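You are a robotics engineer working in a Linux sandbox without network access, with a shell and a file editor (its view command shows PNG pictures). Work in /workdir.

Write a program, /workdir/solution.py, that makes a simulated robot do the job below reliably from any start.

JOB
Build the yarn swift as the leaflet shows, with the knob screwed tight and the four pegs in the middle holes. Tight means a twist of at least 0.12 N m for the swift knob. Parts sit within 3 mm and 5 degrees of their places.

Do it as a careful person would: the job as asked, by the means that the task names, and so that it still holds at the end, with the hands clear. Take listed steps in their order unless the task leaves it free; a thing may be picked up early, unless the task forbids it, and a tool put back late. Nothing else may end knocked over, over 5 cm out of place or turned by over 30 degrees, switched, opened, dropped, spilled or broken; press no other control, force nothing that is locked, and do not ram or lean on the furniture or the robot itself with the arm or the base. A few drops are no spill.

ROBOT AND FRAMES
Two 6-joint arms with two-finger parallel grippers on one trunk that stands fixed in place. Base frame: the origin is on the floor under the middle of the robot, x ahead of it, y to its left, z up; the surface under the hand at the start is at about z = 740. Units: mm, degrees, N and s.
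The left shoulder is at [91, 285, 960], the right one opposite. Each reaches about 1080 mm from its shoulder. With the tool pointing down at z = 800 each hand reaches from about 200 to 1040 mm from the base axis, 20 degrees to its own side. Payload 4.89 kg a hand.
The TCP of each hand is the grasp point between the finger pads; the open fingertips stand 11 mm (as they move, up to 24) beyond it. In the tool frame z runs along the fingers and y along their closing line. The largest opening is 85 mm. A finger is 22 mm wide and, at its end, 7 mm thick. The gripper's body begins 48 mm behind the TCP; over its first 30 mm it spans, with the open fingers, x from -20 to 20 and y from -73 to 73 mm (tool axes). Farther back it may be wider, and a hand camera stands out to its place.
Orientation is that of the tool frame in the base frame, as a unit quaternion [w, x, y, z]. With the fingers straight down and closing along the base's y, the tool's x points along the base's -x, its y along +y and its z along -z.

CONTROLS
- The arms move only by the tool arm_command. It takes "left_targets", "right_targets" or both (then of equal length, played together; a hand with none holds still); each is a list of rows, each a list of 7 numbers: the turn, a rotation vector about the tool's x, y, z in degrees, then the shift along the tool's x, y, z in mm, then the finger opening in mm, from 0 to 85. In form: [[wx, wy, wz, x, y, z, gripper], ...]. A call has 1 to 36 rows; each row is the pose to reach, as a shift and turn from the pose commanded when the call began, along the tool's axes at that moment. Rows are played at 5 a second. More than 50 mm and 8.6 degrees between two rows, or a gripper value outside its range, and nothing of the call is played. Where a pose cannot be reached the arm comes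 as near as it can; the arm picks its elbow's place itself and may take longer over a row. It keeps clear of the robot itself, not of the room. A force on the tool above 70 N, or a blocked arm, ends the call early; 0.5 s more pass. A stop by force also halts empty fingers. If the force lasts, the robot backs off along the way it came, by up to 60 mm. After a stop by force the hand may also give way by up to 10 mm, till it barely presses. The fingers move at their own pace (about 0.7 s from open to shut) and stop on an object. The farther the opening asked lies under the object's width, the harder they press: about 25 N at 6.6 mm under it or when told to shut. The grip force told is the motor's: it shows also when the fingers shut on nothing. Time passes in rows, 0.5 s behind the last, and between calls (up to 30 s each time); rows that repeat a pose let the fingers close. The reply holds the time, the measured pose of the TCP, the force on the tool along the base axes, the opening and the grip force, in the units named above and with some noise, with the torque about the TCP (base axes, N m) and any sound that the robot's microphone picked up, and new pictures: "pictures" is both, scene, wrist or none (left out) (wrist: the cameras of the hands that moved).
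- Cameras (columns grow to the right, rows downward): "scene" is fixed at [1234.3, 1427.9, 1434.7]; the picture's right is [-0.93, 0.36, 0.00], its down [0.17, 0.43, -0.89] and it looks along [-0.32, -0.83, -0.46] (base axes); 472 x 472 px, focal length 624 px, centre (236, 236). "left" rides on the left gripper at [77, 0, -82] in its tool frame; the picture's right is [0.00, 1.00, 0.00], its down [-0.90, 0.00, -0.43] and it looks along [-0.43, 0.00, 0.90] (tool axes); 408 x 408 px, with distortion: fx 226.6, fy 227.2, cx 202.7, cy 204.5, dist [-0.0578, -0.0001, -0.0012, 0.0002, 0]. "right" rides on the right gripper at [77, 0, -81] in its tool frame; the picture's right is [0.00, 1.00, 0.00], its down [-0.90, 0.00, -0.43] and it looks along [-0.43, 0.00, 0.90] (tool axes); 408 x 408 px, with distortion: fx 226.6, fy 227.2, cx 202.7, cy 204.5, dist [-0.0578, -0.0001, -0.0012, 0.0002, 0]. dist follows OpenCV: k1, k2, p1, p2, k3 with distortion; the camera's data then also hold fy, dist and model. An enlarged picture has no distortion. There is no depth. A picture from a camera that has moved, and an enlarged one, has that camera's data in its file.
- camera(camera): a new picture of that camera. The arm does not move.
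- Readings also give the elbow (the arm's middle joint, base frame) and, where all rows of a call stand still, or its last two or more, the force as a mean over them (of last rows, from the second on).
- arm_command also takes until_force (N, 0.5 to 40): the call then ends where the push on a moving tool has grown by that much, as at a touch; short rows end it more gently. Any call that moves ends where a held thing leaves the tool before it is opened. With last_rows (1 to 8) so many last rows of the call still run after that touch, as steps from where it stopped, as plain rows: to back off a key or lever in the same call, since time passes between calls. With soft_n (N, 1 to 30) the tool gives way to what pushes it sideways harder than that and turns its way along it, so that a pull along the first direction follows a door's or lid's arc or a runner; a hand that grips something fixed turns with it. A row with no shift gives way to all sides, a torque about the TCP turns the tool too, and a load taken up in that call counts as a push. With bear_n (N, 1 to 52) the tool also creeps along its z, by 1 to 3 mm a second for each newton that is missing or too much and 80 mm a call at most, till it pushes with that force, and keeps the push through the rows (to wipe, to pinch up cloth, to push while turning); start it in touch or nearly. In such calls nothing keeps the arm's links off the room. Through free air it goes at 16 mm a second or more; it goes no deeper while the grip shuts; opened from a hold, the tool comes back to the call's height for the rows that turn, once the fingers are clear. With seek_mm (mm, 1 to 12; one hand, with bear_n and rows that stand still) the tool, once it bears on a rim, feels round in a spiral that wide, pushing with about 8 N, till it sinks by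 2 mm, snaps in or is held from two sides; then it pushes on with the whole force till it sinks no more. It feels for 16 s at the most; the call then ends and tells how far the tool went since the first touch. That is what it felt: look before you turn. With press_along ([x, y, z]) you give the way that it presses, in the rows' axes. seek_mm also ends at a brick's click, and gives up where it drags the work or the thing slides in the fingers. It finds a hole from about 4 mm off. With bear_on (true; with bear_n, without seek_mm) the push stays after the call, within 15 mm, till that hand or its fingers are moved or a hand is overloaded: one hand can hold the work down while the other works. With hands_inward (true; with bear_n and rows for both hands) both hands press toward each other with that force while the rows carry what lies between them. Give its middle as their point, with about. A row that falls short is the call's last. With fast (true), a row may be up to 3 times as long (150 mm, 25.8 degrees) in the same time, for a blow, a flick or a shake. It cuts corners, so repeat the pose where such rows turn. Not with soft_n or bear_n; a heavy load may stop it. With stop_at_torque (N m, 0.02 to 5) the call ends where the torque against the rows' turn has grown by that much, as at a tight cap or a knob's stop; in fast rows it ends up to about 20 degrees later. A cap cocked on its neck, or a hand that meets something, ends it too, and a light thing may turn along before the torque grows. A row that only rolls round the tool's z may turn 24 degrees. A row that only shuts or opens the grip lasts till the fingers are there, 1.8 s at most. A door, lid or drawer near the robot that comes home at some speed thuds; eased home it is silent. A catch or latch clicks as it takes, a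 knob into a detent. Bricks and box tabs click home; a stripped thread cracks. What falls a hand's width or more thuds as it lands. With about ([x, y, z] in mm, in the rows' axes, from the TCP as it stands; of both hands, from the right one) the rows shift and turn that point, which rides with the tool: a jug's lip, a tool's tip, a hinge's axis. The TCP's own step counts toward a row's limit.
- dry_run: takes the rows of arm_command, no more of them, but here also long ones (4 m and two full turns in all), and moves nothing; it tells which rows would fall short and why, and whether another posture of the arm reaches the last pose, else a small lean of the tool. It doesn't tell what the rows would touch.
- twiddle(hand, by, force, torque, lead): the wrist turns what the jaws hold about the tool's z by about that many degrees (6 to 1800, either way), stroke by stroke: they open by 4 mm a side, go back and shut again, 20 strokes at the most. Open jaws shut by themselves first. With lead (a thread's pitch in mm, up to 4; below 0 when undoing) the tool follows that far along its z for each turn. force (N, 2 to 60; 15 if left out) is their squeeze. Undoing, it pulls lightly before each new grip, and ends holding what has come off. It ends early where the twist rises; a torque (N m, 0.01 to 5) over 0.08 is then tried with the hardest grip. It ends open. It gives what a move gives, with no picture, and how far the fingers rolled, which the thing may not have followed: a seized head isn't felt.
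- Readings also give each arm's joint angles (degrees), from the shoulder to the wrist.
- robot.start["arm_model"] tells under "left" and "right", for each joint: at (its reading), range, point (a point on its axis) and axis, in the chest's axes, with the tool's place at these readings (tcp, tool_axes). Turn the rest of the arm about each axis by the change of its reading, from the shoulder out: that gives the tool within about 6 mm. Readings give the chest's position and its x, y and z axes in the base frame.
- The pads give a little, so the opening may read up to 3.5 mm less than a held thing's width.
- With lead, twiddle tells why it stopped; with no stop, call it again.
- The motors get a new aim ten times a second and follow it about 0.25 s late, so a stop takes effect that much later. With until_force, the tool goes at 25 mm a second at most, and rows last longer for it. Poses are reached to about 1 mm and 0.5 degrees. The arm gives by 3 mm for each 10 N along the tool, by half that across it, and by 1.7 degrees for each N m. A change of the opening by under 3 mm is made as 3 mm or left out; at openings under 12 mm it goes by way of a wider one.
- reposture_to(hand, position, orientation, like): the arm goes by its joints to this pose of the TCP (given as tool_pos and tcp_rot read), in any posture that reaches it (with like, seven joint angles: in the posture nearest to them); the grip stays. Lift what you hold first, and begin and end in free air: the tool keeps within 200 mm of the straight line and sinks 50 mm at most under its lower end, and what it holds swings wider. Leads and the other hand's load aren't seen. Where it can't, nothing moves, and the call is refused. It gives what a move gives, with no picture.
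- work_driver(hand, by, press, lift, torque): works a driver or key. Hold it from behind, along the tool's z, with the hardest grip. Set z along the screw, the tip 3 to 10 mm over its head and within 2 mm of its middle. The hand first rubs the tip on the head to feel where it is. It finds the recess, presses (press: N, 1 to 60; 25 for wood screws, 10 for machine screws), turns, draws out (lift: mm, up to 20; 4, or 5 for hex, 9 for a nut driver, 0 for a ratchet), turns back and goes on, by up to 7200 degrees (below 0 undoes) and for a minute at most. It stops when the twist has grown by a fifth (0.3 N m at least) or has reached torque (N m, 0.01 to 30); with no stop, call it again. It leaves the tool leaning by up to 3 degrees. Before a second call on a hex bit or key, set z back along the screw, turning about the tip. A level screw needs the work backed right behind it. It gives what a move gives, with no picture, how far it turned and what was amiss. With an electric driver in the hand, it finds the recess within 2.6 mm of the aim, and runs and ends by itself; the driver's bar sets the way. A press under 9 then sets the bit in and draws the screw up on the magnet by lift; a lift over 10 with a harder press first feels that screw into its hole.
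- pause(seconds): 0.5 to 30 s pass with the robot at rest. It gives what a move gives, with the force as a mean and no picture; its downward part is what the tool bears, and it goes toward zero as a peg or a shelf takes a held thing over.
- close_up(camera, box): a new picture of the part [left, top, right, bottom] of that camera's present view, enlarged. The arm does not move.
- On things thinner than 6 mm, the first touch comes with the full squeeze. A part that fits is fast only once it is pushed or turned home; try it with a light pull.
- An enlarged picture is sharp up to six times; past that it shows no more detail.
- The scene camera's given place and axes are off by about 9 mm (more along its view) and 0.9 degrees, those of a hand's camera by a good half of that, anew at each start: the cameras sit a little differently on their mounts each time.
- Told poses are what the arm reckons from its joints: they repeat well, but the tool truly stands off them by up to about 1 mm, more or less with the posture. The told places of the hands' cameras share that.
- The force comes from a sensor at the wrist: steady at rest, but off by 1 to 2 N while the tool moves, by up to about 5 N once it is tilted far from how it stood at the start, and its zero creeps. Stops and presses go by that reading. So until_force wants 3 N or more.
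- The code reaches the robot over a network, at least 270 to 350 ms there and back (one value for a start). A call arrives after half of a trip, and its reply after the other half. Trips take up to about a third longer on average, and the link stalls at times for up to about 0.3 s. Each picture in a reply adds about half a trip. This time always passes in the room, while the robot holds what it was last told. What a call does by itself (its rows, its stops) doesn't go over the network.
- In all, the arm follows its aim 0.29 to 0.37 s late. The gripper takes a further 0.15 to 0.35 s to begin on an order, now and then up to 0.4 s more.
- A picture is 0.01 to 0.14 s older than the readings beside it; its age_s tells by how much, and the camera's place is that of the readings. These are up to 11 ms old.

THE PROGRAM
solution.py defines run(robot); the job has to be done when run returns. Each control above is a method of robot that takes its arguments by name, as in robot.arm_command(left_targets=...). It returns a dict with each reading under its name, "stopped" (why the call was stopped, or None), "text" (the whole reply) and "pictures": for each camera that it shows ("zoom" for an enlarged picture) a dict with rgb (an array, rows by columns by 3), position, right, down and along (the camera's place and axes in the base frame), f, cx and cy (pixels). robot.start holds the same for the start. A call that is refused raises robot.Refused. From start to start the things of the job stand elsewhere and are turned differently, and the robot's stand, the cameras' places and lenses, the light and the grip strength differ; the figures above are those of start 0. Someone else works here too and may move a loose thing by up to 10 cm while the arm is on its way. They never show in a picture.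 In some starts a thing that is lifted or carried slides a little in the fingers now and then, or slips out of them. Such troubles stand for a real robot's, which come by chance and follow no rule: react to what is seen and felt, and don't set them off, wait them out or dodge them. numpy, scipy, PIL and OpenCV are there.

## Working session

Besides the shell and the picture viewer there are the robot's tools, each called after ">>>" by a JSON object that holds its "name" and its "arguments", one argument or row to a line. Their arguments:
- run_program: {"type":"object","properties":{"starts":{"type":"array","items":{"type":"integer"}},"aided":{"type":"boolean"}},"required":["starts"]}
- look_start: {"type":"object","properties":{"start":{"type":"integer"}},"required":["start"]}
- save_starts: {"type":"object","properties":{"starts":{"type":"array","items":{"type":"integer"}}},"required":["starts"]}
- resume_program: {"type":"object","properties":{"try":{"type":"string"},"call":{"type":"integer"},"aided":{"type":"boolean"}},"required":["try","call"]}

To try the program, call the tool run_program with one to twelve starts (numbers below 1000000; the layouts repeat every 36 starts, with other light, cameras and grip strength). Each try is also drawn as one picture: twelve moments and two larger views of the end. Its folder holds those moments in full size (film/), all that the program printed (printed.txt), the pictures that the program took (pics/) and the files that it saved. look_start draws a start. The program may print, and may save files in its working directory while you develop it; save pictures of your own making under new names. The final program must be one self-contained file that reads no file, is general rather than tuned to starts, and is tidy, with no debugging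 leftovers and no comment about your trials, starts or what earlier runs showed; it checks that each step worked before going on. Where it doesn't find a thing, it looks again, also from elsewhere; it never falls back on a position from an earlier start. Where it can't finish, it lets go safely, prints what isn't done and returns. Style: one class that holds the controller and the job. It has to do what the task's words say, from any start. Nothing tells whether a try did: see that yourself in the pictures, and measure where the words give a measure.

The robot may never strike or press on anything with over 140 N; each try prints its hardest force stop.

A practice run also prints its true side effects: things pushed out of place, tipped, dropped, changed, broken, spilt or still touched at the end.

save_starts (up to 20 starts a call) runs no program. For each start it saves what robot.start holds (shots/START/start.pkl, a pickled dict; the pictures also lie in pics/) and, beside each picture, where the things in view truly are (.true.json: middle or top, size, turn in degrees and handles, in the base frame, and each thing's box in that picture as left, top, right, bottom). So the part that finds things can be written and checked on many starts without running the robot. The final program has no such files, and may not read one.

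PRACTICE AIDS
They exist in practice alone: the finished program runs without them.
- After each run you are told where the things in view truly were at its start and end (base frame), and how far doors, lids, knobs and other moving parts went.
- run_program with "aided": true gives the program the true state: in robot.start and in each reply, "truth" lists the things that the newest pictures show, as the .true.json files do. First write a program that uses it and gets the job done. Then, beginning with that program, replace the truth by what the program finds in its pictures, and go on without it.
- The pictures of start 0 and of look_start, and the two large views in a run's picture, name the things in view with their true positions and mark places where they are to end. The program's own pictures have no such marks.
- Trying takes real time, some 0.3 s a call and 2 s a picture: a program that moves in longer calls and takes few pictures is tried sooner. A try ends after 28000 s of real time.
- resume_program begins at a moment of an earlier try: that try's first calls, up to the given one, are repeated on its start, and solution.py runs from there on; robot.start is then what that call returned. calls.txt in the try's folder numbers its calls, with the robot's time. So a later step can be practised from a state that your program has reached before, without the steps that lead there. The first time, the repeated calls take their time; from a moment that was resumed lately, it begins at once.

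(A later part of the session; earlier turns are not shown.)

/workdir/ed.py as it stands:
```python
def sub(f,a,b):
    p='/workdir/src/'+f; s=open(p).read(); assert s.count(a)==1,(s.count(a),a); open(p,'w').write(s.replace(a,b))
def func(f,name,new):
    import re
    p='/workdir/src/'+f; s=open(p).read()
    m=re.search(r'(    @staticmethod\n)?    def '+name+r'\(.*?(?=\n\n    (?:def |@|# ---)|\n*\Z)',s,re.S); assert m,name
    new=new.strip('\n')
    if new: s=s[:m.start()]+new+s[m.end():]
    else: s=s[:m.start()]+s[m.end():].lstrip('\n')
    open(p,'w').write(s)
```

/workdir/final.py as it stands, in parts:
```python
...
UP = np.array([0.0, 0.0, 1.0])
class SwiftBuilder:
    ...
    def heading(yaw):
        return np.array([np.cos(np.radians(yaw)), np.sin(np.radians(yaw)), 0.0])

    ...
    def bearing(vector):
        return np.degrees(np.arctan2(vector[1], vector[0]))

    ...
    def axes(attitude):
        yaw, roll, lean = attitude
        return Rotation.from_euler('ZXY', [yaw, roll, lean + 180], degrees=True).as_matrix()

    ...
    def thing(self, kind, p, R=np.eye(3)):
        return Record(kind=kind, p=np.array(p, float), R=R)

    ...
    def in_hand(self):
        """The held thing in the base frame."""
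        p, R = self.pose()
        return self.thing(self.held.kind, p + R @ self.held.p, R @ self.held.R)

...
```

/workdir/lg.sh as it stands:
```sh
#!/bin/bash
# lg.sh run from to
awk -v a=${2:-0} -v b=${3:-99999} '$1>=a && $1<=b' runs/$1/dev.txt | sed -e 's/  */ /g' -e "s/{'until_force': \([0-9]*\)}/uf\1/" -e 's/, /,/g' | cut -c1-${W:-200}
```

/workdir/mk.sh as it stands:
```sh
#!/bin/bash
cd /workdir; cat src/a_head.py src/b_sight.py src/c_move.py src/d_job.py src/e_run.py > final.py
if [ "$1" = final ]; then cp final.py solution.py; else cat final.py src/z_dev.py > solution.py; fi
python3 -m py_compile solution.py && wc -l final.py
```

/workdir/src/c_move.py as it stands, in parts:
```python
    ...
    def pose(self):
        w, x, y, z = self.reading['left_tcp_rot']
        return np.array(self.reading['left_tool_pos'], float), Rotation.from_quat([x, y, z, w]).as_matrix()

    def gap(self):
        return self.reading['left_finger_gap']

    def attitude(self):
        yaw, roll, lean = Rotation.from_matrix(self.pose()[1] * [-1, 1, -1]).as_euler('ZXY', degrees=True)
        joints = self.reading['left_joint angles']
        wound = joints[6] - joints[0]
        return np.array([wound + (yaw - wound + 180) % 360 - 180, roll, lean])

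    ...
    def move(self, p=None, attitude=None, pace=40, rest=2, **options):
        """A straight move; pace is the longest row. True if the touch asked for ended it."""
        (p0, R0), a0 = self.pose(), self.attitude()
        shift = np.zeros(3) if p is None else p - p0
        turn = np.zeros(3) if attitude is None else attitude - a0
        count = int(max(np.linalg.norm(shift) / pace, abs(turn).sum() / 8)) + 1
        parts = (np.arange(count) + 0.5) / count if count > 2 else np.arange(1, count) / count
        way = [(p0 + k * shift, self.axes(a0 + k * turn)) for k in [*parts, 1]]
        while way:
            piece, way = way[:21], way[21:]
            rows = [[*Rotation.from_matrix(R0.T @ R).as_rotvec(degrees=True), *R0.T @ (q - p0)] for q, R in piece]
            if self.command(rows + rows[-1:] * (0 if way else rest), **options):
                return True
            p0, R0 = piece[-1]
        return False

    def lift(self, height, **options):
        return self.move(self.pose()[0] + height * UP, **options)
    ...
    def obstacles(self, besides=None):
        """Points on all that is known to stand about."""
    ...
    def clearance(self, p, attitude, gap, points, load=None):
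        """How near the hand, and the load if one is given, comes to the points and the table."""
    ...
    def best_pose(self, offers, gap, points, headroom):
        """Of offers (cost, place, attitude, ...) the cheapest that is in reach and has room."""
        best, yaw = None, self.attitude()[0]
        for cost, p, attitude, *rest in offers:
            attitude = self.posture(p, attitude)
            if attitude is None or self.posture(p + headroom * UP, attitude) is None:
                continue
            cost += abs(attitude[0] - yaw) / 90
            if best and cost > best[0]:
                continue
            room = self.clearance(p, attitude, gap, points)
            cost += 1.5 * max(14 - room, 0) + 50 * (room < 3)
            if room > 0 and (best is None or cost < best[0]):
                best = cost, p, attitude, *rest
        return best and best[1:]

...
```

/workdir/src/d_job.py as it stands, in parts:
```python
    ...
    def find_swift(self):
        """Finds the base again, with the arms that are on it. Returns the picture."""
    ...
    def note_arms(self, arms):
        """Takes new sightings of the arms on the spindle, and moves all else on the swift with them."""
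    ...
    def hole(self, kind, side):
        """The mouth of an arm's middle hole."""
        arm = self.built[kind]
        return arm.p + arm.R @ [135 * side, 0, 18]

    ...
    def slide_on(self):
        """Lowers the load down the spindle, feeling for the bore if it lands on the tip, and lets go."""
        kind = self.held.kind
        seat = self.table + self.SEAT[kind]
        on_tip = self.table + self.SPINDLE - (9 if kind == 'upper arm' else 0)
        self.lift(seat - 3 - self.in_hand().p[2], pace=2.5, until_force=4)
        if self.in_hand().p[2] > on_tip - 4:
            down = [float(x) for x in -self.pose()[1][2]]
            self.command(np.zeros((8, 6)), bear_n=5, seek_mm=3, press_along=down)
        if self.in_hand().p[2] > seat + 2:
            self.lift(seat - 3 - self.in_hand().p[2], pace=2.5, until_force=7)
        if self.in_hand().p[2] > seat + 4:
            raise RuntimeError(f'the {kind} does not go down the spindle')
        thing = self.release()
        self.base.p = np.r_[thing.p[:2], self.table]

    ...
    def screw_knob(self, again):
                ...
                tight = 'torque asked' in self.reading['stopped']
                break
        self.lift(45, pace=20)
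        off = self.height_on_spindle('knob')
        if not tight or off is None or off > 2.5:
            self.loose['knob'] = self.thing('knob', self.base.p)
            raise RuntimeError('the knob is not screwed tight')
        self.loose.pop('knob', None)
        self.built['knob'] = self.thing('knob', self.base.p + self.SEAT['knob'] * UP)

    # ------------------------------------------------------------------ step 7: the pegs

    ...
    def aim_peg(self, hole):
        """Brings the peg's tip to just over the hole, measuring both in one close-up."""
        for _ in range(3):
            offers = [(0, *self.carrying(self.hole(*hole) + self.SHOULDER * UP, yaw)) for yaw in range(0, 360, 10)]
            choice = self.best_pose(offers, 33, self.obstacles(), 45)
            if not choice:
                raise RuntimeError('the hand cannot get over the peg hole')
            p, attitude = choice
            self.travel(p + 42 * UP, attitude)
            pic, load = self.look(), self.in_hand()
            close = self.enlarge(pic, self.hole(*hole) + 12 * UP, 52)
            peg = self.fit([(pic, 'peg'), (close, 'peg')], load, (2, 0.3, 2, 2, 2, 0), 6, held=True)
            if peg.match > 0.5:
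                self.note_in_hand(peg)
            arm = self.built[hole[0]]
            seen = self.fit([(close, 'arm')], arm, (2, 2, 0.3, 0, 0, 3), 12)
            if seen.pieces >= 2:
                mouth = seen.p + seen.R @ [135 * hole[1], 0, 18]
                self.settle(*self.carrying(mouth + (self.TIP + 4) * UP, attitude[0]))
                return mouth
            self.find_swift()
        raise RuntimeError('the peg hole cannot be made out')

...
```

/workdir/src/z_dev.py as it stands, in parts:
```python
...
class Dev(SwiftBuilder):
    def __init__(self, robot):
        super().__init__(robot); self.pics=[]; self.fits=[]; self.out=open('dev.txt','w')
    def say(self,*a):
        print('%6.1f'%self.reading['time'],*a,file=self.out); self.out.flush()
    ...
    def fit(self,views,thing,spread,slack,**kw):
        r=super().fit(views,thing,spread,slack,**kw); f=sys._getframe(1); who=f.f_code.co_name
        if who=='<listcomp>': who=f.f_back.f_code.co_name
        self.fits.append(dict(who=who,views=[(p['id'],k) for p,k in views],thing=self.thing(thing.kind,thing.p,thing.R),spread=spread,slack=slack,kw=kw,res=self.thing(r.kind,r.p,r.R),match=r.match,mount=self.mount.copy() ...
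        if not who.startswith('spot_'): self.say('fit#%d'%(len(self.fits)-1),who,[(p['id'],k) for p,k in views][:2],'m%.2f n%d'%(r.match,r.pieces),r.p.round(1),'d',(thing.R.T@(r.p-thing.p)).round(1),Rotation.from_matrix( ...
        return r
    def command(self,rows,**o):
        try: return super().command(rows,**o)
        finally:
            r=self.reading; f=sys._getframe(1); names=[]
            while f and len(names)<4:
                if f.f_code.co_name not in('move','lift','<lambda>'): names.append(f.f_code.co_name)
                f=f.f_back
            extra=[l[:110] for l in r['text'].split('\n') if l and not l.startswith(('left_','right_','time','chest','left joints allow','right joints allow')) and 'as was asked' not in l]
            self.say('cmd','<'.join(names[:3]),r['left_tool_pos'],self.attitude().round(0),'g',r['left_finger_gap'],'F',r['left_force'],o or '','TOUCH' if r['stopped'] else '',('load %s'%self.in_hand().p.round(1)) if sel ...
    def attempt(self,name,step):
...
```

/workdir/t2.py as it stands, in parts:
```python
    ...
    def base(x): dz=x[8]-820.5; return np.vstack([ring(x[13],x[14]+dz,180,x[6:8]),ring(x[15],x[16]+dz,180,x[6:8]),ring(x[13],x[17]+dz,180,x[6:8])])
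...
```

View /workdir/tmp/a.png

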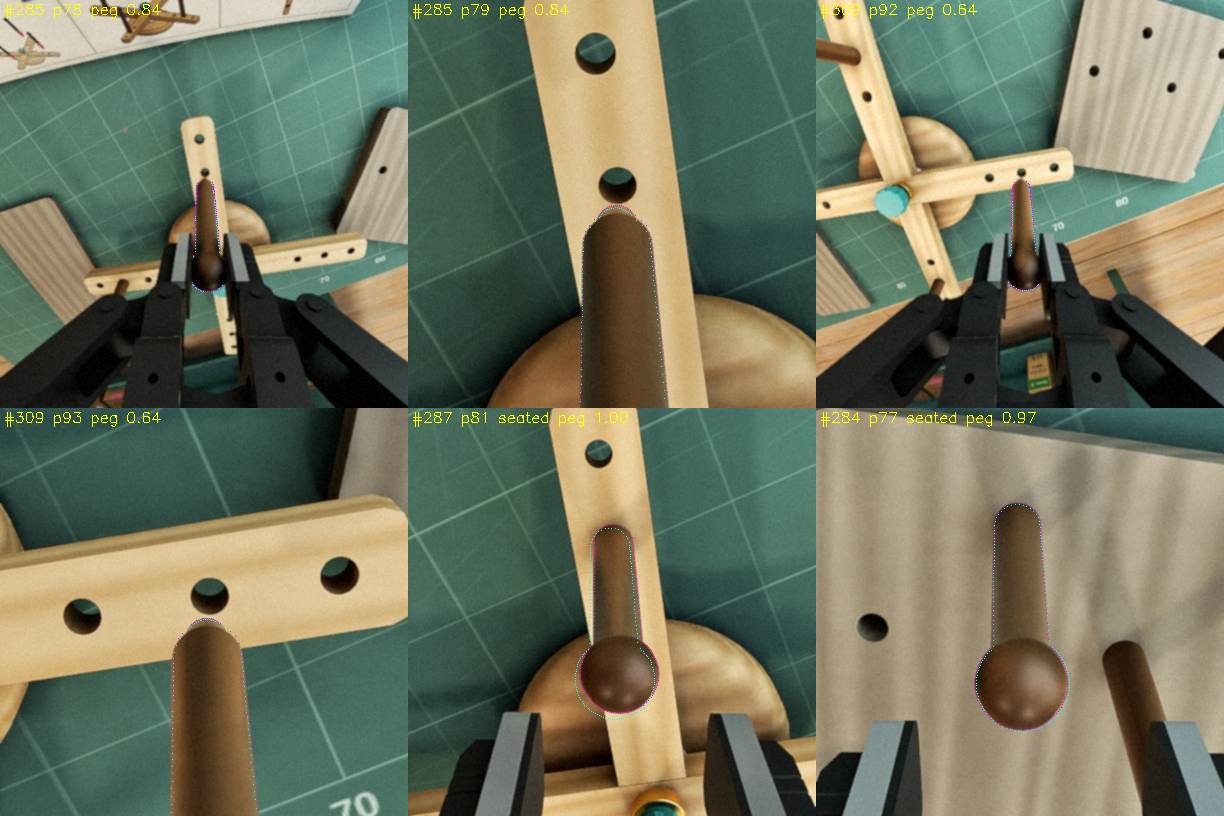

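```bash
cd /workdir; python3 - <<'EOF'
from ed import *
func('c_move.py','posture','''
    def reach(self, p, attitude):
        """How much farther the arm could stretch from this pose."""
        along = self.axes(attitude)[:, 2]
        wrist = p - 242 * along
        pan = self.pan(wrist)
        link = np.cross(along, self.heading(pan + 90))
        wrist = wrist - 100 * link / np.linalg.norm(link) - self.shoulder
        return 811 - np.hypot(wrist @ self.heading(pan), wrist[2])

    def posture(self, p, attitude, spare=0):
        """The attitude with its yaw wound into the wrist's range; None if the pose is out of reach."""
        pan = self.pan(p - 242 * self.axes(attitude)[:, 2])
        twist = (attitude[0] - pan + 180) % 360 - 180
        if abs(twist) > 163 or self.reach(p, attitude) < spare:
            return None
        return np.array([pan + twist, attitude[1], attitude[2]])
''')
func('c_move.py','travel','''
    def route(self, p, attitude):
        """Poses on the shortest way up, across and down that stays in reach and clear of everything."""
        p0, a0, points = self.pose()[0], self.attitude(), self.obstacles()
        inward = self.heading(self.bearing(self.shoulder - (p0 + p) / 2))
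        heights, best = range(0, 241, 30), (-np.inf, None)
        for rise, fall, pull in sorted(itertools.product(heights, heights, (0, 100, 200)), key=sum):
            start, end = p0 + rise * UP, p + fall * UP
            stops = [(start, a0), (start + pull * inward, a0), (end + pull * inward, attitude), (end, attitude)]
            room = 15
            for q, a in self.poses_along(stops):
                room = min(room, self.clearance(q, a, self.gap(), points, self.held))
                room -= 100 * (self.reach(q, a) < min(self.reach(p0, a0), 0) - 3)
                if room <= best[0]:
                    break
            else:
                best = room, stops
                if room >= 15:
                    break
        return best[1] + [(p, attitude)]

    @staticmethod
    def poses_along(stops):
        for (p0, a0), (p1, a1) in zip(stops, stops[1:]):
            count = int(max(np.linalg.norm(p1 - p0) / 15, abs(a1 - a0).sum() / 5)) + 1
            for k in np.linspace(0, 1, count):
                yield p0 + k * (p1 - p0), a0 + k * (a1 - a0)

    def travel(self, p, attitude):
        last = self.pose()[0], self.attitude()
        for q, a in self.route(p, attitude):
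            if np.linalg.norm(q - last[0]) > 1 or abs(a - last[1]).max() > 0.5:
                self.move(q, a, pace=35 if self.held else 45, rest=2 * np.array_equal(q, p))
            last = q, a
''')
sub('c_move.py',"""            p0, R0 = piece[-1]
""","""            p0, R0 = piece[-1]
            if np.linalg.norm(self.pose()[0] - p0) > 15:
                raise RuntimeError('the hand does not get where it should')
""")
sub('c_move.py',"cost += abs(attitude[0] - yaw) / 90\n","cost += abs(attitude[0] - yaw) / 90 + max(12 - self.reach(p, attitude), 0) / 6\n")
sub('d_job.py',"""        if self.in_hand().p[2] > seat + 4:
            raise""","""        if self.in_hand().p[2] > min(seat + 7, on_tip - 5):
            raise""")
sub('d_job.py',"""            peg = self.fit([(pic, 'peg'), (close, 'peg')], load, (2, 0.3, 2, 2, 2, 0), 6, held=True)
""","""            views = [(pic, 'peg'), (close, 'peg')]
            peg = self.fit(views, load, (0.05, 0.05, 0.05, 2, 2, 0), 6, held=True)
            slid = self.fit(views, peg, (3, 0.3, 3, 2, 4, 0), 6, held=True)
            peg = slid if slid.match > peg.match + 0.2 else peg
""")
sub('d_job.py',"""                mouth = seen.p + seen.R @ [135 * hole[1], 0, 18]
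""","""                self.note_arms([seen])
                mouth = self.hole(*hole)
""")
sub('d_job.py',"""        self.built['knob'] = self.thing('knob', self.base.p + self.SEAT['knob'] * UP)
""","""        self.built['knob'] = self.thing('knob', self.base.p + self.SEAT['knob'] * UP)
        self.find_swift()
""")
sub('z_dev.py',"""        super().__init__(robot); self.pics=[]""","""        me=self
        class Spy:
            def __getattr__(s,n):
                f=getattr(robot,n)
                if n not in('twiddle','pause'): return f
                def g(**k):
                    r=f(**k); me.reading=r; me.say(n,k,r['left_tool_pos'],r['left_finger_gap'],r['stopped'],[l[:200] for l in r['text'].split('\\n') if l and not l.startswith(('left_','right_','time','chest','left joints allow','right joints allow'))]); return r
                return g
        super().__init__(Spy()); self.pics=[]""")
sub('z_dev.py',"o or '',","{k:v for k,v in o.items() if k!='press_along'} or '',")
EOF
./mk.sh
```

```text
1367 final.py
```

>>> {"name": "run_program", "arguments": {
  "starts": [0,1,2,3,4,5]
}}

```text
start 0: the program ran to its end; ended at 778 s after 327 calls; force stops 0; side effects: none; picture: runs/021_start0/film.png
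truly, at the start (base frame, mm): swift base middle [832.0, 268.0, 780.0], turned -156.0 degrees; nylon bush middle [548.0, 175.0, 767.0], turned -131.0 degrees; swift arm middle [1105.0, 527.0, 758.0], turned -60.0 degrees; swift arm middle [1047.0, 493.0, 758.0], turned -60.0 degrees; brass collar middle [505.0, 125.0, 764.0], turned -131.0 degrees; swift peg middle [606.0, 135.0, 810.0], turned -131.0 degrees; swift peg middle [610.0, 70.0, 810.0], turned -131.0 degrees; swift peg middle [546.0, 65.0, 810.0], turned -131.0 degrees; swift peg middle [550.0, 1.0, 810.0], turned -131.0 degrees; swift knob middle [466.0, 79.0, 771.0], turned -131.0 degrees; swift peg board middle [550.0, 92.0, 750.0], turned -131.0 degrees
truly, at the end (base frame, mm): swift base middle [828.0, 268.0, 780.0], turned -162.0 degrees; nylon bush middle [828.0, 268.0, 779.0], turned -149.0 degrees; swift arm middle [828.0, 268.0, 795.0], turned -67.0 degrees; swift arm middle [828.0, 268.0, 795.0], turned 23.0 degrees; brass collar middle [828.0, 268.0, 808.0], turned -110.0 degrees; swift peg middle [952.0, 321.0, 853.0], turned 179.0 degrees; swift peg middle [881.0, 144.0, 853.0], turned -130.0 degrees; swift peg middle [775.0, 392.0, 853.0], turned -130.0 degrees; swift peg middle [704.0, 215.0, 853.0], turned -130.0 degrees; swift knob middle [828.0, 268.0, 825.0], turned 96.0 degrees; swift peg board middle [550.0, 92.0, 750.0], turned -131.0 degrees
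knob screwed tight: the knob is not screwed tight
The swift is built.

start 1: the program ran to its end; ended at 891 s after 369 calls; force stops 0; side effects: none; picture: runs/021_start1/film.png
truly, at the start (base frame, mm): swift base middle [869.0, 260.0, 780.0], turned -145.0 degrees; nylon bush middle [565.0, 165.0, 767.0], turned -131.0 degrees; swift arm middle [1114.0, 479.0, 758.0], turned -49.0 degrees; swift arm middle [1062.0, 435.0, 758.0], turned -49.0 degrees; brass collar middle [522.0, 115.0, 764.0], turned -131.0 degrees; swift peg middle [623.0, 124.0, 810.0], turned -131.0 degrees; swift peg middle [626.0, 60.0, 810.0], turned -131.0 degrees; swift peg middle [562.0, 54.0, 810.0], turned -131.0 degrees; swift peg middle [566.0, -10.0, 810.0], turned -131.0 degrees; swift knob middle [482.0, 70.0, 771.0], turned -131.0 degrees; swift peg board middle [566.0, 82.0, 750.0], turned -131.0 degrees
truly, at the end (base frame, mm): swift base middle [865.0, 316.0, 780.0], turned -162.0 degrees; nylon bush middle [865.0, 316.0, 779.0], turned -151.0 degrees; swift arm middle [865.0, 316.0, 795.0], turned -58.0 degrees; swift arm middle [865.0, 316.0, 795.0], turned 32.0 degrees; brass collar middle [865.0, 316.0, 808.0], turned -98.0 degrees; swift peg middle [979.0, 388.0, 854.0], turned -129.0 degrees; swift peg middle [936.0, 201.0, 853.0], turned 150.0 degrees; swift peg middle [793.0, 430.0, 853.0], turned -131.0 degrees; swift peg middle [751.0, 244.0, 854.0], turned -132.0 degrees; swift knob middle [865.0, 316.0, 825.0], turned -174.0 degrees; swift arm board middle [1088.0, 457.0, 745.0], turned -139.0 degrees
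finding the parts: the views of the base do not agree
lower arm on the spindle: the lower arm has left the fingers
upper arm crosswise: the upper arm has left the fingers
knob screwed tight: the knob is not screwed tight
The swift is built.

start 2: the program ran to its end; ended at 753 s after 300 calls; force stops 0; side effects: none; picture: runs/021_start2/film.png
truly, at the start (base frame, mm): swift base middle [868.0, 371.0, 780.0], turned -169.0 degrees; nylon bush middle [577.0, 217.0, 767.0], turned -137.0 degrees; swift arm middle [1060.0, 554.0, 758.0], turned -61.0 degrees; swift arm middle [1001.0, 522.0, 758.0], turned -61.0 degrees; brass collar middle [529.0, 172.0, 764.0], turned -137.0 degrees; swift peg middle [630.0, 171.0, 810.0], turned -137.0 degrees; swift peg middle [628.0, 107.0, 810.0], turned -137.0 degrees; swift peg middle [564.0, 108.0, 810.0], turned -137.0 degrees; swift peg middle [561.0, 44.0, 810.0], turned -137.0 degrees; swift knob middle [486.0, 131.0, 771.0], turned -137.0 degrees; swift peg board middle [570.0, 135.0, 750.0], turned -137.0 degrees
truly, at the end (base frame, mm): swift base middle [868.0, 371.0, 780.0], turned 178.0 degrees; nylon bush middle [868.0, 372.0, 779.0], turned -155.0 degrees; swift arm middle [868.0, 372.0, 795.0], turned -66.0 degrees; swift arm middle [868.0, 371.0, 795.0], turned 23.0 degrees; brass collar middle [868.0, 371.0, 808.0], turned -104.0 degrees; swift peg middle [993.0, 425.0, 853.0], turned 152.0 degrees; swift peg middle [923.0, 248.0, 853.0], turned -176.0 degrees; swift peg middle [814.0, 495.0, 853.0], turned -137.0 degrees; swift peg middle [744.0, 318.0, 854.0], turned -137.0 degrees; swift knob middle [868.0, 371.0, 825.0], turned 94.0 degrees; swift arm board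 middle [1030.0, 538.0, 745.0], turned -151.0 degrees
peg 2 in a middle hole: the peg does not go into its hole
peg 4 in a middle hole: the peg does not go into its hole
The swift is built.

start 3: the program ran to its end; ended at 836 s after 366 calls; force stops 0; side effects: none; picture: runs/021_start3/film.png
truly, at the start (base frame, mm): swift base middle [840.0, 234.0, 780.0], turned -113.0 degrees; nylon bush middle [623.0, 170.0, 767.0], turned -148.0 degrees; swift arm middle [1113.0, 487.0, 758.0], turned -53.0 degrees; swift arm middle [1059.0, 446.0, 758.0], turned -53.0 degrees; brass collar middle [567.0, 135.0, 764.0], turned -148.0 degrees; swift peg middle [666.0, 114.0, 810.0], turned -148.0 degrees; swift peg middle [651.0, 52.0, 810.0], turned -148.0 degrees; swift peg middle [588.0, 65.0, 810.0], turned -148.0 degrees; swift peg middle [573.0, 3.0, 810.0], turned -148.0 degrees; swift knob middle [516.0, 103.0, 771.0], turned -148.0 degrees; swift peg board middle [599.0, 90.0, 750.0], turned -148.0 degrees
truly, at the end (base frame, mm): swift base middle [840.0, 235.0, 780.0], turned -126.0 degrees; swift arm middle [840.0, 235.0, 795.0], turned -77.0 degrees; swift arm middle [841.0, 235.0, 795.0], turned 12.0 degrees; brass collar middle [840.0, 235.0, 808.0], turned -179.0 degrees; swift peg middle [973.0, 263.0, 853.0], turned 142.0 degrees; swift peg middle [870.0, 103.0, 853.0], turned -128.0 degrees; swift peg middle [811.0, 366.0, 853.0], turned -148.0 degrees; swift peg middle [709.0, 206.0, 854.0], turned -136.0 degrees; swift knob middle [840.0, 235.0, 825.0], turned 84.0 degrees; swift peg board middle [599.0, 90.0, 750.0], turned -148.0 degrees
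finding the parts: the views of the base do not agree
bush on the spindle: the bush has left the fingers
collar on the spindle: the collar is no longer where it was
peg 2 in a middle hole: the peg does not go into its hole
The swift is built.

start 4: the program ran to its end; ended at 748 s after 296 calls; force stops 0; side effects: none; picture: runs/021_start4/film.png
truly, at the start (base frame, mm): swift base middle [833.0, 256.0, 780.0], turned -124.0 degrees; nylon bush middle [581.0, 199.0, 767.0], turned -145.0 degrees; swift arm middle [1109.0, 540.0, 758.0], turned -36.0 degrees; swift arm middle [1069.0, 485.0, 758.0], turned -36.0 degrees; brass collar middle [527.0, 161.0, 764.0], turned -145.0 degrees; swift peg middle [627.0, 146.0, 810.0], turned -145.0 degrees; swift peg middle [616.0, 82.0, 810.0], turned -145.0 degrees; swift peg middle [552.0, 93.0, 810.0], turned -145.0 degrees; swift peg middle [541.0, 29.0, 810.0], turned -145.0 degrees; swift knob middle [478.0, 126.0, 771.0], turned -145.0 degrees; swift peg board middle [562.0, 118.0, 750.0], turned -145.0 degrees
truly, at the end (base frame, mm): swift base middle [831.0, 256.0, 780.0], turned -128.0 degrees; swift arm middle [831.0, 256.0, 795.0], turned -37.0 degrees; swift arm middle [831.0, 256.0, 795.0], turned -127.0 degrees; brass collar middle [831.0, 256.0, 808.0], turned -172.0 degrees; swift peg middle [939.0, 174.0, 854.0], turned 145.0 degrees; swift peg middle [913.0, 363.0, 853.0], turned -144.0 degrees; swift peg middle [750.0, 148.0, 854.0], turned -145.0 degrees; swift peg middle [724.0, 337.0, 853.0], turned -144.0 degrees; swift knob middle [831.0, 256.0, 825.0], turned 133.0 degrees; swift peg board middle [562.0, 118.0, 750.0], turned -145.0 degrees
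peg 2 in a middle hole: the peg does not go into its hole
The swift is built.

start 5: the program ran to its end; ended at 628 s after 329 calls; force stops 0; side effects: swift arm1 is still touched; picture: runs/021_start5/film.png
truly, at the start (base frame, mm): swift base middle [909.0, 347.0, 780.0], turned -142.0 degrees; nylon bush middle [613.0, 223.0, 767.0], turned -137.0 degrees; swift arm middle [1095.0, 545.0, 758.0], turned -43.0 degrees; swift arm middle [1049.0, 495.0, 758.0], turned -43.0 degrees; brass collar middle [565.0, 178.0, 764.0], turned -137.0 degrees; swift peg middle [666.0, 177.0, 810.0], turned -137.0 degrees; swift peg middle [663.0, 113.0, 810.0], turned -137.0 degrees; swift peg middle [599.0, 114.0, 810.0], turned -137.0 degrees; swift peg middle [596.0, 50.0, 810.0], turned -137.0 degrees; swift knob middle [521.0, 137.0, 771.0], turned -137.0 degrees; swift peg board middle [605.0, 141.0, 750.0], turned -137.0 degrees
truly, at the end (base frame, mm): swift base middle [891.0, 290.0, 780.0], turned -141.0 degrees; swift arm middle [891.0, 290.0, 795.0], turned -80.0 degrees; swift arm middle [840.0, 341.0, 1011.0], turned -44.0 degrees; brass collar middle [565.0, 178.0, 764.0], turned -137.0 degrees; swift peg middle [666.0, 177.0, 810.0], turned -137.0 degrees; swift peg middle [663.0, 113.0, 810.0], turned -137.0 degrees; swift peg middle [599.0, 114.0, 810.0], turned -137.0 degrees; swift peg middle [596.0, 50.0, 810.0], turned -137.0 degrees; swift knob middle [521.0, 137.0, 771.0], turned -137.0 degrees; swift peg board middle [605.0, 141.0, 750.0], turned -137.0 degrees; swift arm board middle [1072.0, 520.0, 745.0], turned -132.0 degrees; yarn swift leaflet middle [1004.0, 38.0, 873.0], turned -127.0 degrees
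finding the parts: the views of the base do not agree
upper arm crosswise: the upper arm has left the fingers
upper arm crosswise: the upper arm has left the fingers
upper arm crosswise: the upper arm cannot be brought into reach
upper arm crosswise: the hand cannot get over the spindle
upper arm crosswise: the hand cannot get over the spindle
not done: upper arm crosswise; collar on the spindle; knob screwed tight; peg 1 in a middle hole; peg 2 in a middle hole; peg 3 in a middle hole; peg 4 in a middle hole
```

```bash
cd /workdir; grep -h 'twiddle' runs/021_start{0,1,2}/dev.txt | cut -c1-420; for s in 0 1; do grep -B3 -A12 'not screwed' runs/021_start$s/dev.txt | grep -v twiddle | sed -e 's/  */ /g' | cut -c1-170; done
```

```text
 455.0 twiddle {'hand': 'left', 'by': 1800, 'lead': 1.25, 'torque': 0.2} [828.3, 267.6, 849.8] 47.2 None ['fingers rolled: 960.0', 'strokes: 6']
 528.1 twiddle {'hand': 'left', 'by': 1800, 'lead': 1.25, 'torque': 0.2} [827.9, 267.5, 847.1] 46.4 the twist at the wrist rose to the torque asked for ['fingers rolled: 821.0', 'strokes: 7', 'stopped: the twist at the wrist rose to the torque asked for']
 570.1 twiddle {'hand': 'left', 'by': 1800, 'lead': 1.25, 'torque': 0.2} [828.1, 268.0, 846.0] 46.8 the twist at the wrist rose to the torque asked for ['fingers rolled: 1.0', 'strokes: 2', 'stopped: the twist at the wrist rose to the torque asked for']
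 584.9 twiddle {'hand': 'left', 'by': 1800, 'lead': 1.25, 'torque': 0.2} [863.8, 315.1, 848.2] 45.9 None ['fingers rolled: 970.0', 'strokes: 6']
 657.9 twiddle {'hand': 'left', 'by': 1800, 'lead': 1.25, 'torque': 0.2} [864.3, 314.8, 847.0] 45.9 the twist at the wrist rose to the torque asked for ['fingers rolled: 747.0', 'strokes: 7', 'stopped: the twist at the wrist rose to the torque asked for']
 700.8 twiddle {'hand': 'left', 'by': 1800, 'lead': 1.25, 'torque': 0.2} [864.3, 314.5, 846.9] 47.3 the twist at the wrist rose to the torque asked for ['fingers rolled: 1.0', 'strokes: 2', 'stopped: the twist at the wrist rose to the torque asked for']
 458.3 twiddle {'hand': 'left', 'by': 1800, 'lead': 1.25, 'torque': 0.2} [867.6, 370.9, 849.6] 46.8 None ['fingers rolled: 950.0', 'strokes: 6']
 531.6 twiddle {'hand': 'left', 'by': 1800, 'lead': 1.25, 'torque': 0.2} [868.2, 371.6, 848.7] 46.8 the twist at the wrist rose to the torque asked for ['fingers rolled: 746.0', 'strokes: 7', 'stopped: the twist at the wrist rose to the torque asked for']
 530.3 cmd screw_knob<st<attempt [827.9, 267.6, 892.4] [-41. 1. -0.] g 46.4 F [-0.3, -0.2, 0.0] 
 530.3 fit#229 height_on_spindle [(62, 'knob')] m0.74 n1 [827.2 269.4 816.6] d [-0.1 -0.2 2.8] [0. 0. 0.]
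 530.3 !!!!! RuntimeError('the knob is not screwed tight')
 536.4 cmd travel<look_down<overviews [776.4, 321.8, 916.9] [97. 0. 20.] g 46.4 F [-0.7, 0.9, 0.1] 
 538.9 cmd travel<look_down<overviews [762.8, 336.6, 923.5] [134. 0. 25.] g 46.4 F [-0.7, 0.4, -0.6] 
 541.1 cmd set_fingers<look_down<overviews [762.8, 336.6, 923.4] [134. 0. 25.] g 85.2 F [-0.7, 0.3, -0.8] 
 544.5 cmd travel<go_over_spindle<screw_knob [827.5, 268.4, 901.5] [115. -0. 0.] g 85.2 F [-0.2, -0.6, 0.2] 
 544.5 fit#232 check_spindle [(64, 'arm')] m0.74 n4 [828.4 268.3 786.2] d [-0.6 1.1 -0.6] [0. 0. 0.]
 544.5 fit#233 check_spindle [(64, 'arm')] m0.98 n6 [828.6 268.1 786. ] d [ 0.7 0.6 -0.8] [0. 0. 0.]
 544.5 fit#234 check_spindle [(65, 'spindle')] m0.24 n0 [826.2 266.3 740.8] d [-2.5 -1.8 0. ] [0. 0. 0.]
 544.5 fit#235 height_on_spindle [(67, 'knob')] m0.83 n1 [828.5 268. 814.7] d [-0.1 -0.1 0.8] [0. 0. 0.]
 548.6 cmd set_fingers<screw_knob<st [827.5, 268.5, 901.5] [115. -0. 0.] g 48.4 F [-0.7, 0.0, 0.1] 
 550.1 cmd settle<take<screw_knob [829.3, 267.8, 901.3] [115. -0. 0.] g 48.4 F [-0.7, 0.1, 0.1] 
 551.6 cmd settle<take<screw_knob [828.6, 268.3, 901.3] [115. -0. 0.] g 48.4 F [-0.5, -0.6, -0.9] 
 555.5 cmd take<screw_knob<st [828.8, 268.1, 845.7] [115. 0. -0.] g 48.4 F [-0.4, 0.2, 0.2] {'until_force': 5} 
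 660.2 cmd screw_knob<st<attempt [864.1, 315.0, 891.8] [-8. -0. -0.] g 45.9 F [-0.4, 0.0, -0.7] 
 660.2 fit#307 height_on_spindle [(86, 'knob')] m0.78 n1 [863.1 315.9 816.3] d [ 0. -0. 2.7] [0. 0. 0.]
 660.2 !!!!! RuntimeError('the knob is not screwed tight')
 666.5 cmd travel<look_down<overviews [799.7, 375.1, 922.2] [127. 0. 23.] g 45.9 F [-1.3, 1.2, -1.1] 
 668.3 cmd travel<look_down<overviews [794.9, 379.1, 924.1] [137. 0. 25.] g 45.9 F [-0.7, 1.4, -0.4] 
 670.5 cmd set_fingers<look_down<overviews [794.9, 379.0, 924.1] [137. 0. 25.] g 84.8 F [-0.7, 1.5, -0.3] 
 674.1 cmd travel<go_over_spindle<screw_knob [864.2, 315.5, 900.7] [121. -0. -0.] g 84.8 F [-0.2, -0.2, -0.1] 
 674.1 fit#310 check_spindle [(88, 'arm')] m0.68 n3 [864.5 315.2 786.4] d [ 0.1 0.3 -0.3] [0. 0. 0.]
 674.1 fit#311 check_spindle [(88, 'arm')] m0.81 n6 [864.6 314.8 786.1] d [-0.3 0.3 -0.5] [ 0. 0. -0.]
 674.1 fit#312 check_spindle [(89, 'spindle')] m0.20 n0 [865.9 314.5 740.6] d [ 1.4 -0.3 0. ] [0. 0. 0.]
 674.1 fit#313 height_on_spindle [(91, 'knob')] m0.81 n1 [864.5 314.8 815.4] d [-0. 0. 1.8] [0. 0. 0.]
 678.8 cmd set_fingers<screw_knob<st [864.2, 315.5, 900.7] [121. -0. -0.] g 47.9 F [-0.4, -0.4, -0.3] 
 680.3 cmd settle<take<screw_knob [864.9, 314.4, 900.3] [121. -0. -0.] g 47.9 F [-0.5, -0.3, 0.4] 
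 681.9 cmd settle<take<screw_knob [863.8, 314.8, 900.4] [121. -0. -0.] g 47.9 F [0.0, -0.2, 0.3] 
 685.7 cmd take<screw_knob<st [865.0, 315.0, 846.2] [121. 0. 0.] g 47.9 F [0.2, 0.3, 0.4] {'until_force': 5} 
```

```bash
cd /workdir; ./lg.sh 021_start5 0 50 | grep -v 'set_f'| sed 's/F \[[^]]*\]//'; echo; grep -n '=====\|!!!!!' runs/021_start5/dev.txt; grep -h -B4 'left the fingers' runs/021_start{1,3,5}/dev.txt | sed -e 's/  */ /g' | cut -c1-230
```

```text
 0.0 ===== finding the parts
 8.7 cmd travel<look_down<get_bearings [417.1,314.0,1033.4] [127. -0. 25.] g 85.0  
 13.6 cmd travel<look_down<get_bearings [657.5,400.7,1032.4] [138. 0. 25.] g 85.0  
 18.6 cmd travel<look_down<get_bearings [850.1,599.7,1033.1] [152. 0. 25.] g 85.0  
 23.7 cmd travel<sight_in<get_bearings [905.7,349.6,870.3] [154. -0. 30.] g 85.0  
 28.7 cmd travel<sight_in<get_bearings [881.2,348.3,940.1] [84. -0. 0.] g 85.0  
 33.2 cmd travel<sight_in<get_bearings [905.8,349.3,859.3] [4. 0. 0.] g 85.0  
 37.5 cmd travel<sight_in<get_bearings [861.2,346.7,900.0] [-66. 0. -0.] g 85.0  
 42.7 cmd travel<sight_in<get_bearings [846.3,344.5,930.5] [ 24. 0. -20.] g 85.0  
 42.7 fit#63 sight_in [(3,'base'),(5,'base')] m0.06 n0 [900.4 315.5 748.2] d [ -5.4 -34.1 8.2] [0. 0. 0.]
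 42.7 fit#64 sight_in [(3,'base'),(4,'spindle')] m0.00 n0 [898.8 315.6 750.9] d [-1.6 0.1 2.7] [0. 0. 0.]
 42.7 !!!!! RuntimeError('the views of the base do not agree')
 49.5 cmd travel<look_down<get_bearings [416.6,314.4,1032.9] [126. 0. 25.] g 85.0  

1:   0.0 ===== finding the parts
12:  42.7 !!!!! RuntimeError('the views of the base do not agree')
24:  95.6 ===== bush on the spindle
50: 141.3 ===== lower arm on the spindle
103: 256.8 ===== upper arm crosswise
155: 368.6 !!!!! RuntimeError('the upper arm has left the fingers')
198: 462.6 !!!!! RuntimeError('the upper arm has left the fingers')
257: 591.2 !!!!! RuntimeError('the upper arm cannot be brought into reach')
270: 620.3 !!!!! RuntimeError('the hand cannot get over the spindle')
272: 625.0 !!!!! RuntimeError('the hand cannot get over the spindle')
 203.5 cmd take<take_arm<shift_arm [1054.3, 544.2, 777.6] [131. -6. 35.] g 46.5 F [-1.9, 2.3, 0.3] {'until_force': 5} 
 205.7 cmd set_fingers<take<take_arm [1054.1, 544.3, 779.1] [131. -6. 35.] g 32.5 F [-1.9, 1.8, 2.2] 
 209.9 pause {'seconds': 1.5} [1054.0, 544.3, 807.9] 0.0 None []
 209.9 cmd shift_arm<fetch_arm<fit_arm [1054.0, 544.3, 807.9] [131. -6. 35.] g 0.0 F [-1.7, 2.6, -1.3] 
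 209.9 !!!!! RuntimeError('the lower arm has left the fingers')
--
 335.4 cmd take<take_arm<fetch_arm [970.6, 415.7, 766.6] [130. 0. 30.] g 46.5 F [-0.9, 2.3, 0.0] {'until_force': 5} 
 337.4 cmd set_fingers<take<take_arm [970.6, 415.7, 766.8] [130. 0. 30.] g 31.9 F [-0.6, 2.2, 0.1] 
 341.7 pause {'seconds': 1.5} [970.9, 415.4, 807.4] 0.0 None []
 341.7 cmd fetch_arm<fit_arm<st [970.9, 415.4, 807.4] [130. 0. 30.] g 0.0 F [-1.2, 1.7, -1.0] 
 341.7 !!!!! RuntimeError('the upper arm has left the fingers')
--
 121.8 cmd take<fetch_disc<fit_disc [622.9, 170.1, 784.4] [-20. -0. 0.] g 56.5 F [0.5, -0.1, -0.1] {'until_force': 5} 
 124.3 cmd set_fingers<take<fetch_disc [622.8, 170.1, 784.5] [-20. -0. 0.] g 39.7 F [0.4, -0.4, 0.0] 
 128.5 pause {'seconds': 1.5} [622.9, 170.0, 819.5] 0.0 None []
 128.5 cmd fetch_disc<fit_disc<st [622.9, 170.0, 819.5] [-20. -0. 0.] g 0.0 F [0.4, -0.5, -1.3] 
 128.5 !!!!! RuntimeError('the bush has left the fingers')
--
 362.8 cmd take<take_arm<shift_arm [961.0, 469.0, 769.1] [139. 8. 30.] g 46.4 F [0.3, -0.1, 1.6] {'until_force': 5} 
 364.6 cmd set_fingers<take<take_arm [961.0, 469.1, 770.3] [139. 8. 30.] g 32.8 F [0.5, -0.1, 3.6] 
 368.6 pause {'seconds': 1.5} [960.7, 468.8, 800.0] 0.0 None []
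 368.6 cmd shift_arm<fetch_arm<fit_arm [960.7, 468.8, 800.0] [139. 8. 30.] g 0.0 F [0.4, -0.2, 1.0] 
 368.6 !!!!! RuntimeError('the upper arm has left the fingers')
--
 456.5 cmd take<take_arm<shift_arm [959.9, 470.4, 769.5] [142. 8. 30.] g 46.4 F [0.8, -0.5, 2.0] {'until_force': 5} 
 458.6 cmd set_fingers<take<take_arm [959.9, 470.5, 770.8] [141. 8. 30.] g 32.8 F [0.2, -0.7, 4.3] 
 462.6 pause {'seconds': 1.5} [959.7, 470.4, 799.9] 0.0 None []
 462.6 cmd shift_arm<fetch_arm<fit_arm [959.7, 470.4, 799.9] [142. 8. 30.] g 0.0 F [-0.1, -0.2, 1.2] 
 462.6 !!!!! RuntimeError('the upper arm has left the fingers')
```

```bash
cd /workdir; W=150 ./lg.sh 021_start5 141 630 | grep -v 'set_f\|settle\|look_down\|travel<put\|release'| sed 's/F \[[^]]*\]//'
```

```text
 141.3 fit#218 height_on_spindle [(35,'bush')] m0.66 n1 [891.2 289.9 770.6] d [-0.1 0.1 -1.9] [0. 0. 0.]
 141.3 ===== lower arm on the spindle
 161.6 cmd travel<take_arm<shift_arm [1016.4,524.4,821.8] [137. -0. 30.] g 46.4  
 161.6 fit#221 take_arm [(40,'upper arm')] m0.88 n5 [1048.7 494.5 749.2] d [ 0.3 -0.1 -0.2] [0. 0. 0.]
 168.6 cmd take<take_arm<shift_arm [1016.6,524.3,777.0] [137. 1. 30.] g 46.4  uf5 
 172.3 cmd shift_arm<fetch_arm<fit_arm [1016.0,524.2,806.8] [137. 1. 30.] g 32.0  load [1047.9 494.3 779. ] 
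 177.7 cmd put_down<shift_arm<fetch_arm [960.5,464.5,768.1] [137. -0. 30.] g 32.0  uf4 TOUCH load [992.7 434.9 740.4] 
 192.8 cmd travel<take_arm<shift_arm [1030.0,604.2,820.6] [137. 0. 35.] g 46.4  
 192.8 fit#224 take_arm [(44,'lower arm')] m0.74 n3 [1094.7 544.8 749.2] d [ 0.1 0.1 -0.3] [0. 0. 0.1]
 199.7 cmd take<take_arm<shift_arm [1029.8,603.6,775.9] [137. -0. 35.] g 46.4  uf5 
 203.2 cmd shift_arm<fetch_arm<fit_arm [1029.7,603.7,805.5] [137. -0. 35.] g 32.0  load [1093.9 544.2 778.1] 
 208.1 cmd put_down<shift_arm<fetch_arm [981.7,595.2,775.9] [137. 0. 36.] g 32.0  uf4 TOUCH load [1046.1 535.6 749.2] 
 222.9 cmd travel<take_arm<fetch_arm [1013.5,565.0,821.0] [138. 0. 30.] g 46.4  
 222.9 fit#227 take_arm [(48,'lower arm')] m0.60 n3 [1045.9 535.5 749.2] d [ 0.4 -0. -0.3] [0. 0. 0.]
 228.4 cmd take<take_arm<fetch_arm [1013.5,565.8,775.7] [138. 0. 30.] g 46.4  uf5 
 232.3 cmd fetch_arm<fit_arm<st [1013.2,565.7,815.6] [137. 0. 30.] g 32.0  load [1045.8 535.7 788.8] 
 235.7 cmd travel<line_up<fit_arm [852.8,329.3,892.5] [100. -0. 30.] g 32.0  load [860.5 285.5 866. ] 
 235.7 fit#228 check_load [(49,'lower arm')] m1.00 n2 [860.4 285.2 866.1] d [ 0.3 -0.1 0.1] [-0. 0.9 -0. ]
 235.7 fit#229 check_spindle [(49,'base')] m1.00 n1 [890.7 290.1 740.4] d [-0.6 0.3 0. ] [0. 0. 0.]
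 235.7 fit#230 check_spindle [(50,'spindle')] m0.97 n1 [890.4 289.9 740.4] d [-0.2 -0.3 0. ] [0. 0. 0.]
 238.3 cmd line_up<fit_arm<st [883.1,334.3,861.5] [100. 0. 31.] g 32.0  load [890.9 290.1 835.3] 
 243.8 cmd slide_on<fit_arm<st [883.2,334.2,837.0] [100. -0. 31.] g 32.0  uf4 TOUCH load [890.8 289.8 811. ] 
 247.7 cmd slide_on<fit_arm<st [883.3,334.4,812.4] [100. -0. 31.] g 32.0  uf7 load [891. 289.9 786.7] 
 256.8 ===== upper arm crosswise
 265.8 cmd travel<take_arm<shift_arm [960.3,467.5,814.4] [137. 6. 29.] g 46.4  
 265.8 fit#234 take_arm [(54,'upper arm')] m0.69 n3 [992.8 434.7 740.2] d [ 0.4 -0. -0.2] [0. 0. 0.]
 272.8 cmd take<take_arm<shift_arm [960.8,466.5,768.9] [137. 6. 30.] g 46.4  uf5 
 277.1 cmd shift_arm<fetch_arm<fit_arm [960.5,466.8,799.3] [137. 6. 30.] g 32.4  load [991.4 433.5 768.9] 
 281.8 cmd put_down<shift_arm<fetch_arm [959.0,465.8,770.4] [138. -0. 31.] g 32.4  uf4 TOUCH load [992.8 435. 740.4] 
 296.1 cmd travel<take_arm<shift_arm [960.5,467.8,814.5] [138. 8. 30.] g 46.4  
 296.1 fit#237 take_arm [(57,'upper arm')] m0.73 n4 [992.7 435.7 740.2] d [-0.1 0.2 -0.2] [0. 0. 0.1]
 303.1 cmd take<take_arm<shift_arm [960.0,468.6,769.0] [138. 8. 29.] g 46.4  uf5 
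 307.5 cmd shift_arm<fetch_arm<fit_arm [959.4,468.5,798.9] [139. 8. 29.] g 32.4  load [991.4 434.6 768. ] 
 312.3 cmd put_down<shift_arm<fetch_arm [958.3,466.4,771.1] [138. -0. 30.] g 32.4  uf4 TOUCH load [993.3 435.4 740.4] 
 326.8 cmd travel<take_arm<shift_arm [960.4,468.0,815.2] [139. 8. 30.] g 46.4  
 326.8 fit#239 take_arm [(60,'upper arm')] m0.79 n4 [993.5 435.8 740.2] d [ 0.5 -0. -0.2] [0. 0. 0.1]
 332.4 cmd take<take_arm<shift_arm [960.1,468.1,769.6] [139. 8. 30.] g 46.4  uf5 
 336.5 cmd shift_arm<fetch_arm<fit_arm [960.3,468.6,799.6] [139. 8. 30.] g 32.4  load [992.1 434.9 768.7] 
 341.4 cmd put_down<shift_arm<fetch_arm [958.5,466.8,772.0] [139. -0. 30.] g 32.4  uf4 TOUCH load [993.5 436.3 741.1] 
 355.8 cmd travel<take_arm<shift_arm [959.8,469.9,815.2] [140. 8. 30.] g 46.4  
 355.8 fit#242 take_arm [(63,'upper arm')] m0.72 n3 [993.8 436.9 740.2] d [ 0.4 0.1 -0.2] [0. 0. 0.]
 362.8 cmd take<take_arm<shift_arm [961.0,469.0,769.1] [139. 8. 30.] g 46.4  uf5 
 368.6 pause {'seconds': 1.5} [960.7,468.8,800.0] 0.0 None []
 368.6 cmd shift_arm<fetch_arm<fit_arm [960.7,468.8,800.0] [139. 8. 30.] g 0.0  
 368.6 !!!!! RuntimeError('the upper arm has left the fingers')
 375.8 cmd draw_back<attempt<attempt [960.4,468.5,870.1] [139. 8. 30.] g 30.0  uf10 
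 390.1 cmd travel<take_arm<shift_arm [959.6,469.5,814.9] [139. 8. 30.] g 46.0  
 390.1 fit#247 take_arm [(68,'upper arm')] m0.82 n4 [993. 437.7 740.3] d [ 0.6 -0. -0.2] [0. 0. 0.1]
 397.0 cmd take<take_arm<shift_arm [960.3,469.6,769.8] [139. 8. 30.] g 46.0  uf5 
 400.8 cmd shift_arm<fetch_arm<fit_arm [959.9,469.4,799.9] [139. 8. 30.] g 32.4  load [991.5 436.5 768.9] 
 405.6 cmd put_down<shift_arm<fetch_arm [958.3,467.6,772.4] [140. 0. 30.] g 32.4  uf4 TOUCH load [993.1 438.1 741.3] 
 420.1 cmd travel<take_arm<shift_arm [959.8,471.9,814.6] [141. 8. 30.] g 46.4  
 420.1 fit#250 take_arm [(71,'upper arm')] m0.77 n3 [993.6 438.9 740.2] d [ 0.5 -0.2 -0.2] [0. 0. 0.]
 426.8 cmd take<take_arm<shift_arm [959.9,470.8,770.2] [140. 8. 30.] g 46.4  uf5 
 430.6 cmd shift_arm<fetch_arm<fit_arm [960.3,471.0,800.6] [140. 8. 30.] g 32.4  load [993. 438.1 769.8] 
 435.5 cmd put_down<shift_arm<fetch_arm [958.2,468.5,772.7] [141. 0. 30.] g 32.4  uf4 TOUCH load [994. 439.2 741.6] 
 449.6 cmd travel<take_arm<shift_arm [960.1,471.3,814.8] [142. 8. 30.] g 46.4  
 449.6 fit#253 take_arm [(74,'upper arm')] m0.82 n4 [994.4 440.1 740.3] d [ 0.9 0. -0.1] [0. 0. 0.1]
 456.5 cmd take<take_arm<shift_arm [959.9,470.4,769.5] [142. 8. 30.] g 46.4  uf5 
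 462.6 pause {'seconds': 1.5} [959.7,470.4,799.9] 0.0 None []
 462.6 cmd shift_arm<fetch_arm<fit_arm [959.7,470.4,799.9] [142. 8. 30.] g 0.0  
 462.6 !!!!! RuntimeError('the upper arm has left the fingers')
 469.8 cmd draw_back<attempt<attempt [959.7,469.9,870.2] [142. 8. 30.] g 30.0  uf10 
 483.8 cmd travel<take_arm<shift_arm [957.8,473.2,814.9] [142. 8. 30.] g 46.4  
 483.8 fit#258 take_arm [(79,'upper arm')] m0.77 n3 [993.1 441.7 740.2] d [ 0.7 -0.2 -0.2] [0. 0. 0.1]
 490.8 cmd take<take_arm<shift_arm [958.9,472.2,769.5] [142. 8. 30.] g 46.4  uf5 
 494.5 cmd shift_arm<fetch_arm<fit_arm [958.5,471.9,799.3] [142. 9. 30.] g 32.4  load [991.8 440.2 768.2] 
 499.4 cmd put_down<shift_arm<fetch_arm [956.7,470.8,771.7] [142. -0. 30.] g 32.4  uf4 TOUCH load [992.9 442.5 740.6] 
 513.7 cmd travel<take_arm<shift_arm [958.4,475.0,814.9] [143. 8. 30.] g 46.4  
 513.7 fit#261 take_arm [(82,'upper arm')] m0.78 n5 [993.5 443. 740.2] d [ 0.8 0. -0.2] [0. 0. 0.]
 520.8 cmd take<take_arm<shift_arm [958.9,473.3,769.4] [142. 8. 30.] g 46.4  uf5 
 524.5 cmd shift_arm<fetch_arm<fit_arm [959.2,473.7,799.6] [142. 8. 30.] g 32.4  load [992.7 442.6 769.2] 
 529.3 cmd put_down<shift_arm<fetch_arm [956.8,471.1,771.5] [143. 0. 30.] g 32.4  uf4 TOUCH load [993.2 443.3 741.2] 
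 543.8 cmd travel<take_arm<shift_arm [957.5,473.6,815.1] [143. 8. 30.] g 46.4  
 543.8 fit#264 take_arm [(85,'upper arm')] m0.73 n3 [993.7 444.1 740.2] d [ 0.6 0.1 -0.2] [0. 0. 0.1]
 550.7 cmd take<take_arm<shift_arm [957.9,473.9,769.4] [144. 8. 30.] g 46.4  uf5 
 554.3 cmd shift_arm<fetch_arm<fit_arm [957.6,473.9,799.4] [144. 8. 30.] g 32.4  load [992.4 442.9 768.9] 
 559.0 cmd put_down<shift_arm<fetch_arm [956.0,471.7,771.9] [144. 0. 30.] g 32.4  uf4 TOUCH load [993.4 444.1 741.2] 
 573.4 cmd travel<take_arm<shift_arm [958.3,475.0,815.3] [145. 8. 30.] g 46.4  
 573.4 fit#266 take_arm [(88,'upper arm')] m0.81 n4 [994.1 444.9 740.3] d [ 0.7 0.1 -0.2] [0. 0. 0.]
 578.9 cmd take<take_arm<shift_arm [958.3,474.1,770.1] [144. 8. 30.] g 46.4  uf5 
 582.5 cmd shift_arm<fetch_arm<fit_arm [958.3,474.3,799.6] [144. 8. 30.] g 32.4  load [993.1 443.7 768.4] 
 587.3 cmd put_down<shift_arm<fetch_arm [956.1,471.7,772.6] [145. -0. 30.] g 32.4  uf4 TOUCH load [993.9 445.1 741.3] 
 591.2 !!!!! RuntimeError('the upper arm cannot be brought into reach')
 595.5 cmd draw_back<attempt<attempt [956.0,471.9,870.5] [145. -0. 30.] g 46.4  uf10 
 609.6 cmd travel<take_arm<fetch_arm [958.2,470.5,812.0] [146. 0. 30.] g 46.4  
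 609.6 fit#271 take_arm [(93,'upper arm')] m0.83 n4 [994.1 445.9 740.3] d [ 0.3 -0.3 -0.2] [0. 0. 0.]
 616.4 cmd take<take_arm<fetch_arm [957.4,470.5,767.5] [146. 0. 30.] g 46.4  uf5 
 620.3 cmd fetch_arm<fit_arm<st [957.3,470.5,807.1] [146. 0. 30.] g 32.0  load [993.7 445.4 779.9] 
 620.3 !!!!! RuntimeError('the hand cannot get over the spindle')
 625.0 cmd draw_back<attempt<attempt [957.5,470.2,870.1] [145. 0. 30.] g 32.0  uf10 load [993.9 445. 842.9] 
 625.0 !!!!! RuntimeError('the hand cannot get over the spindle')
```

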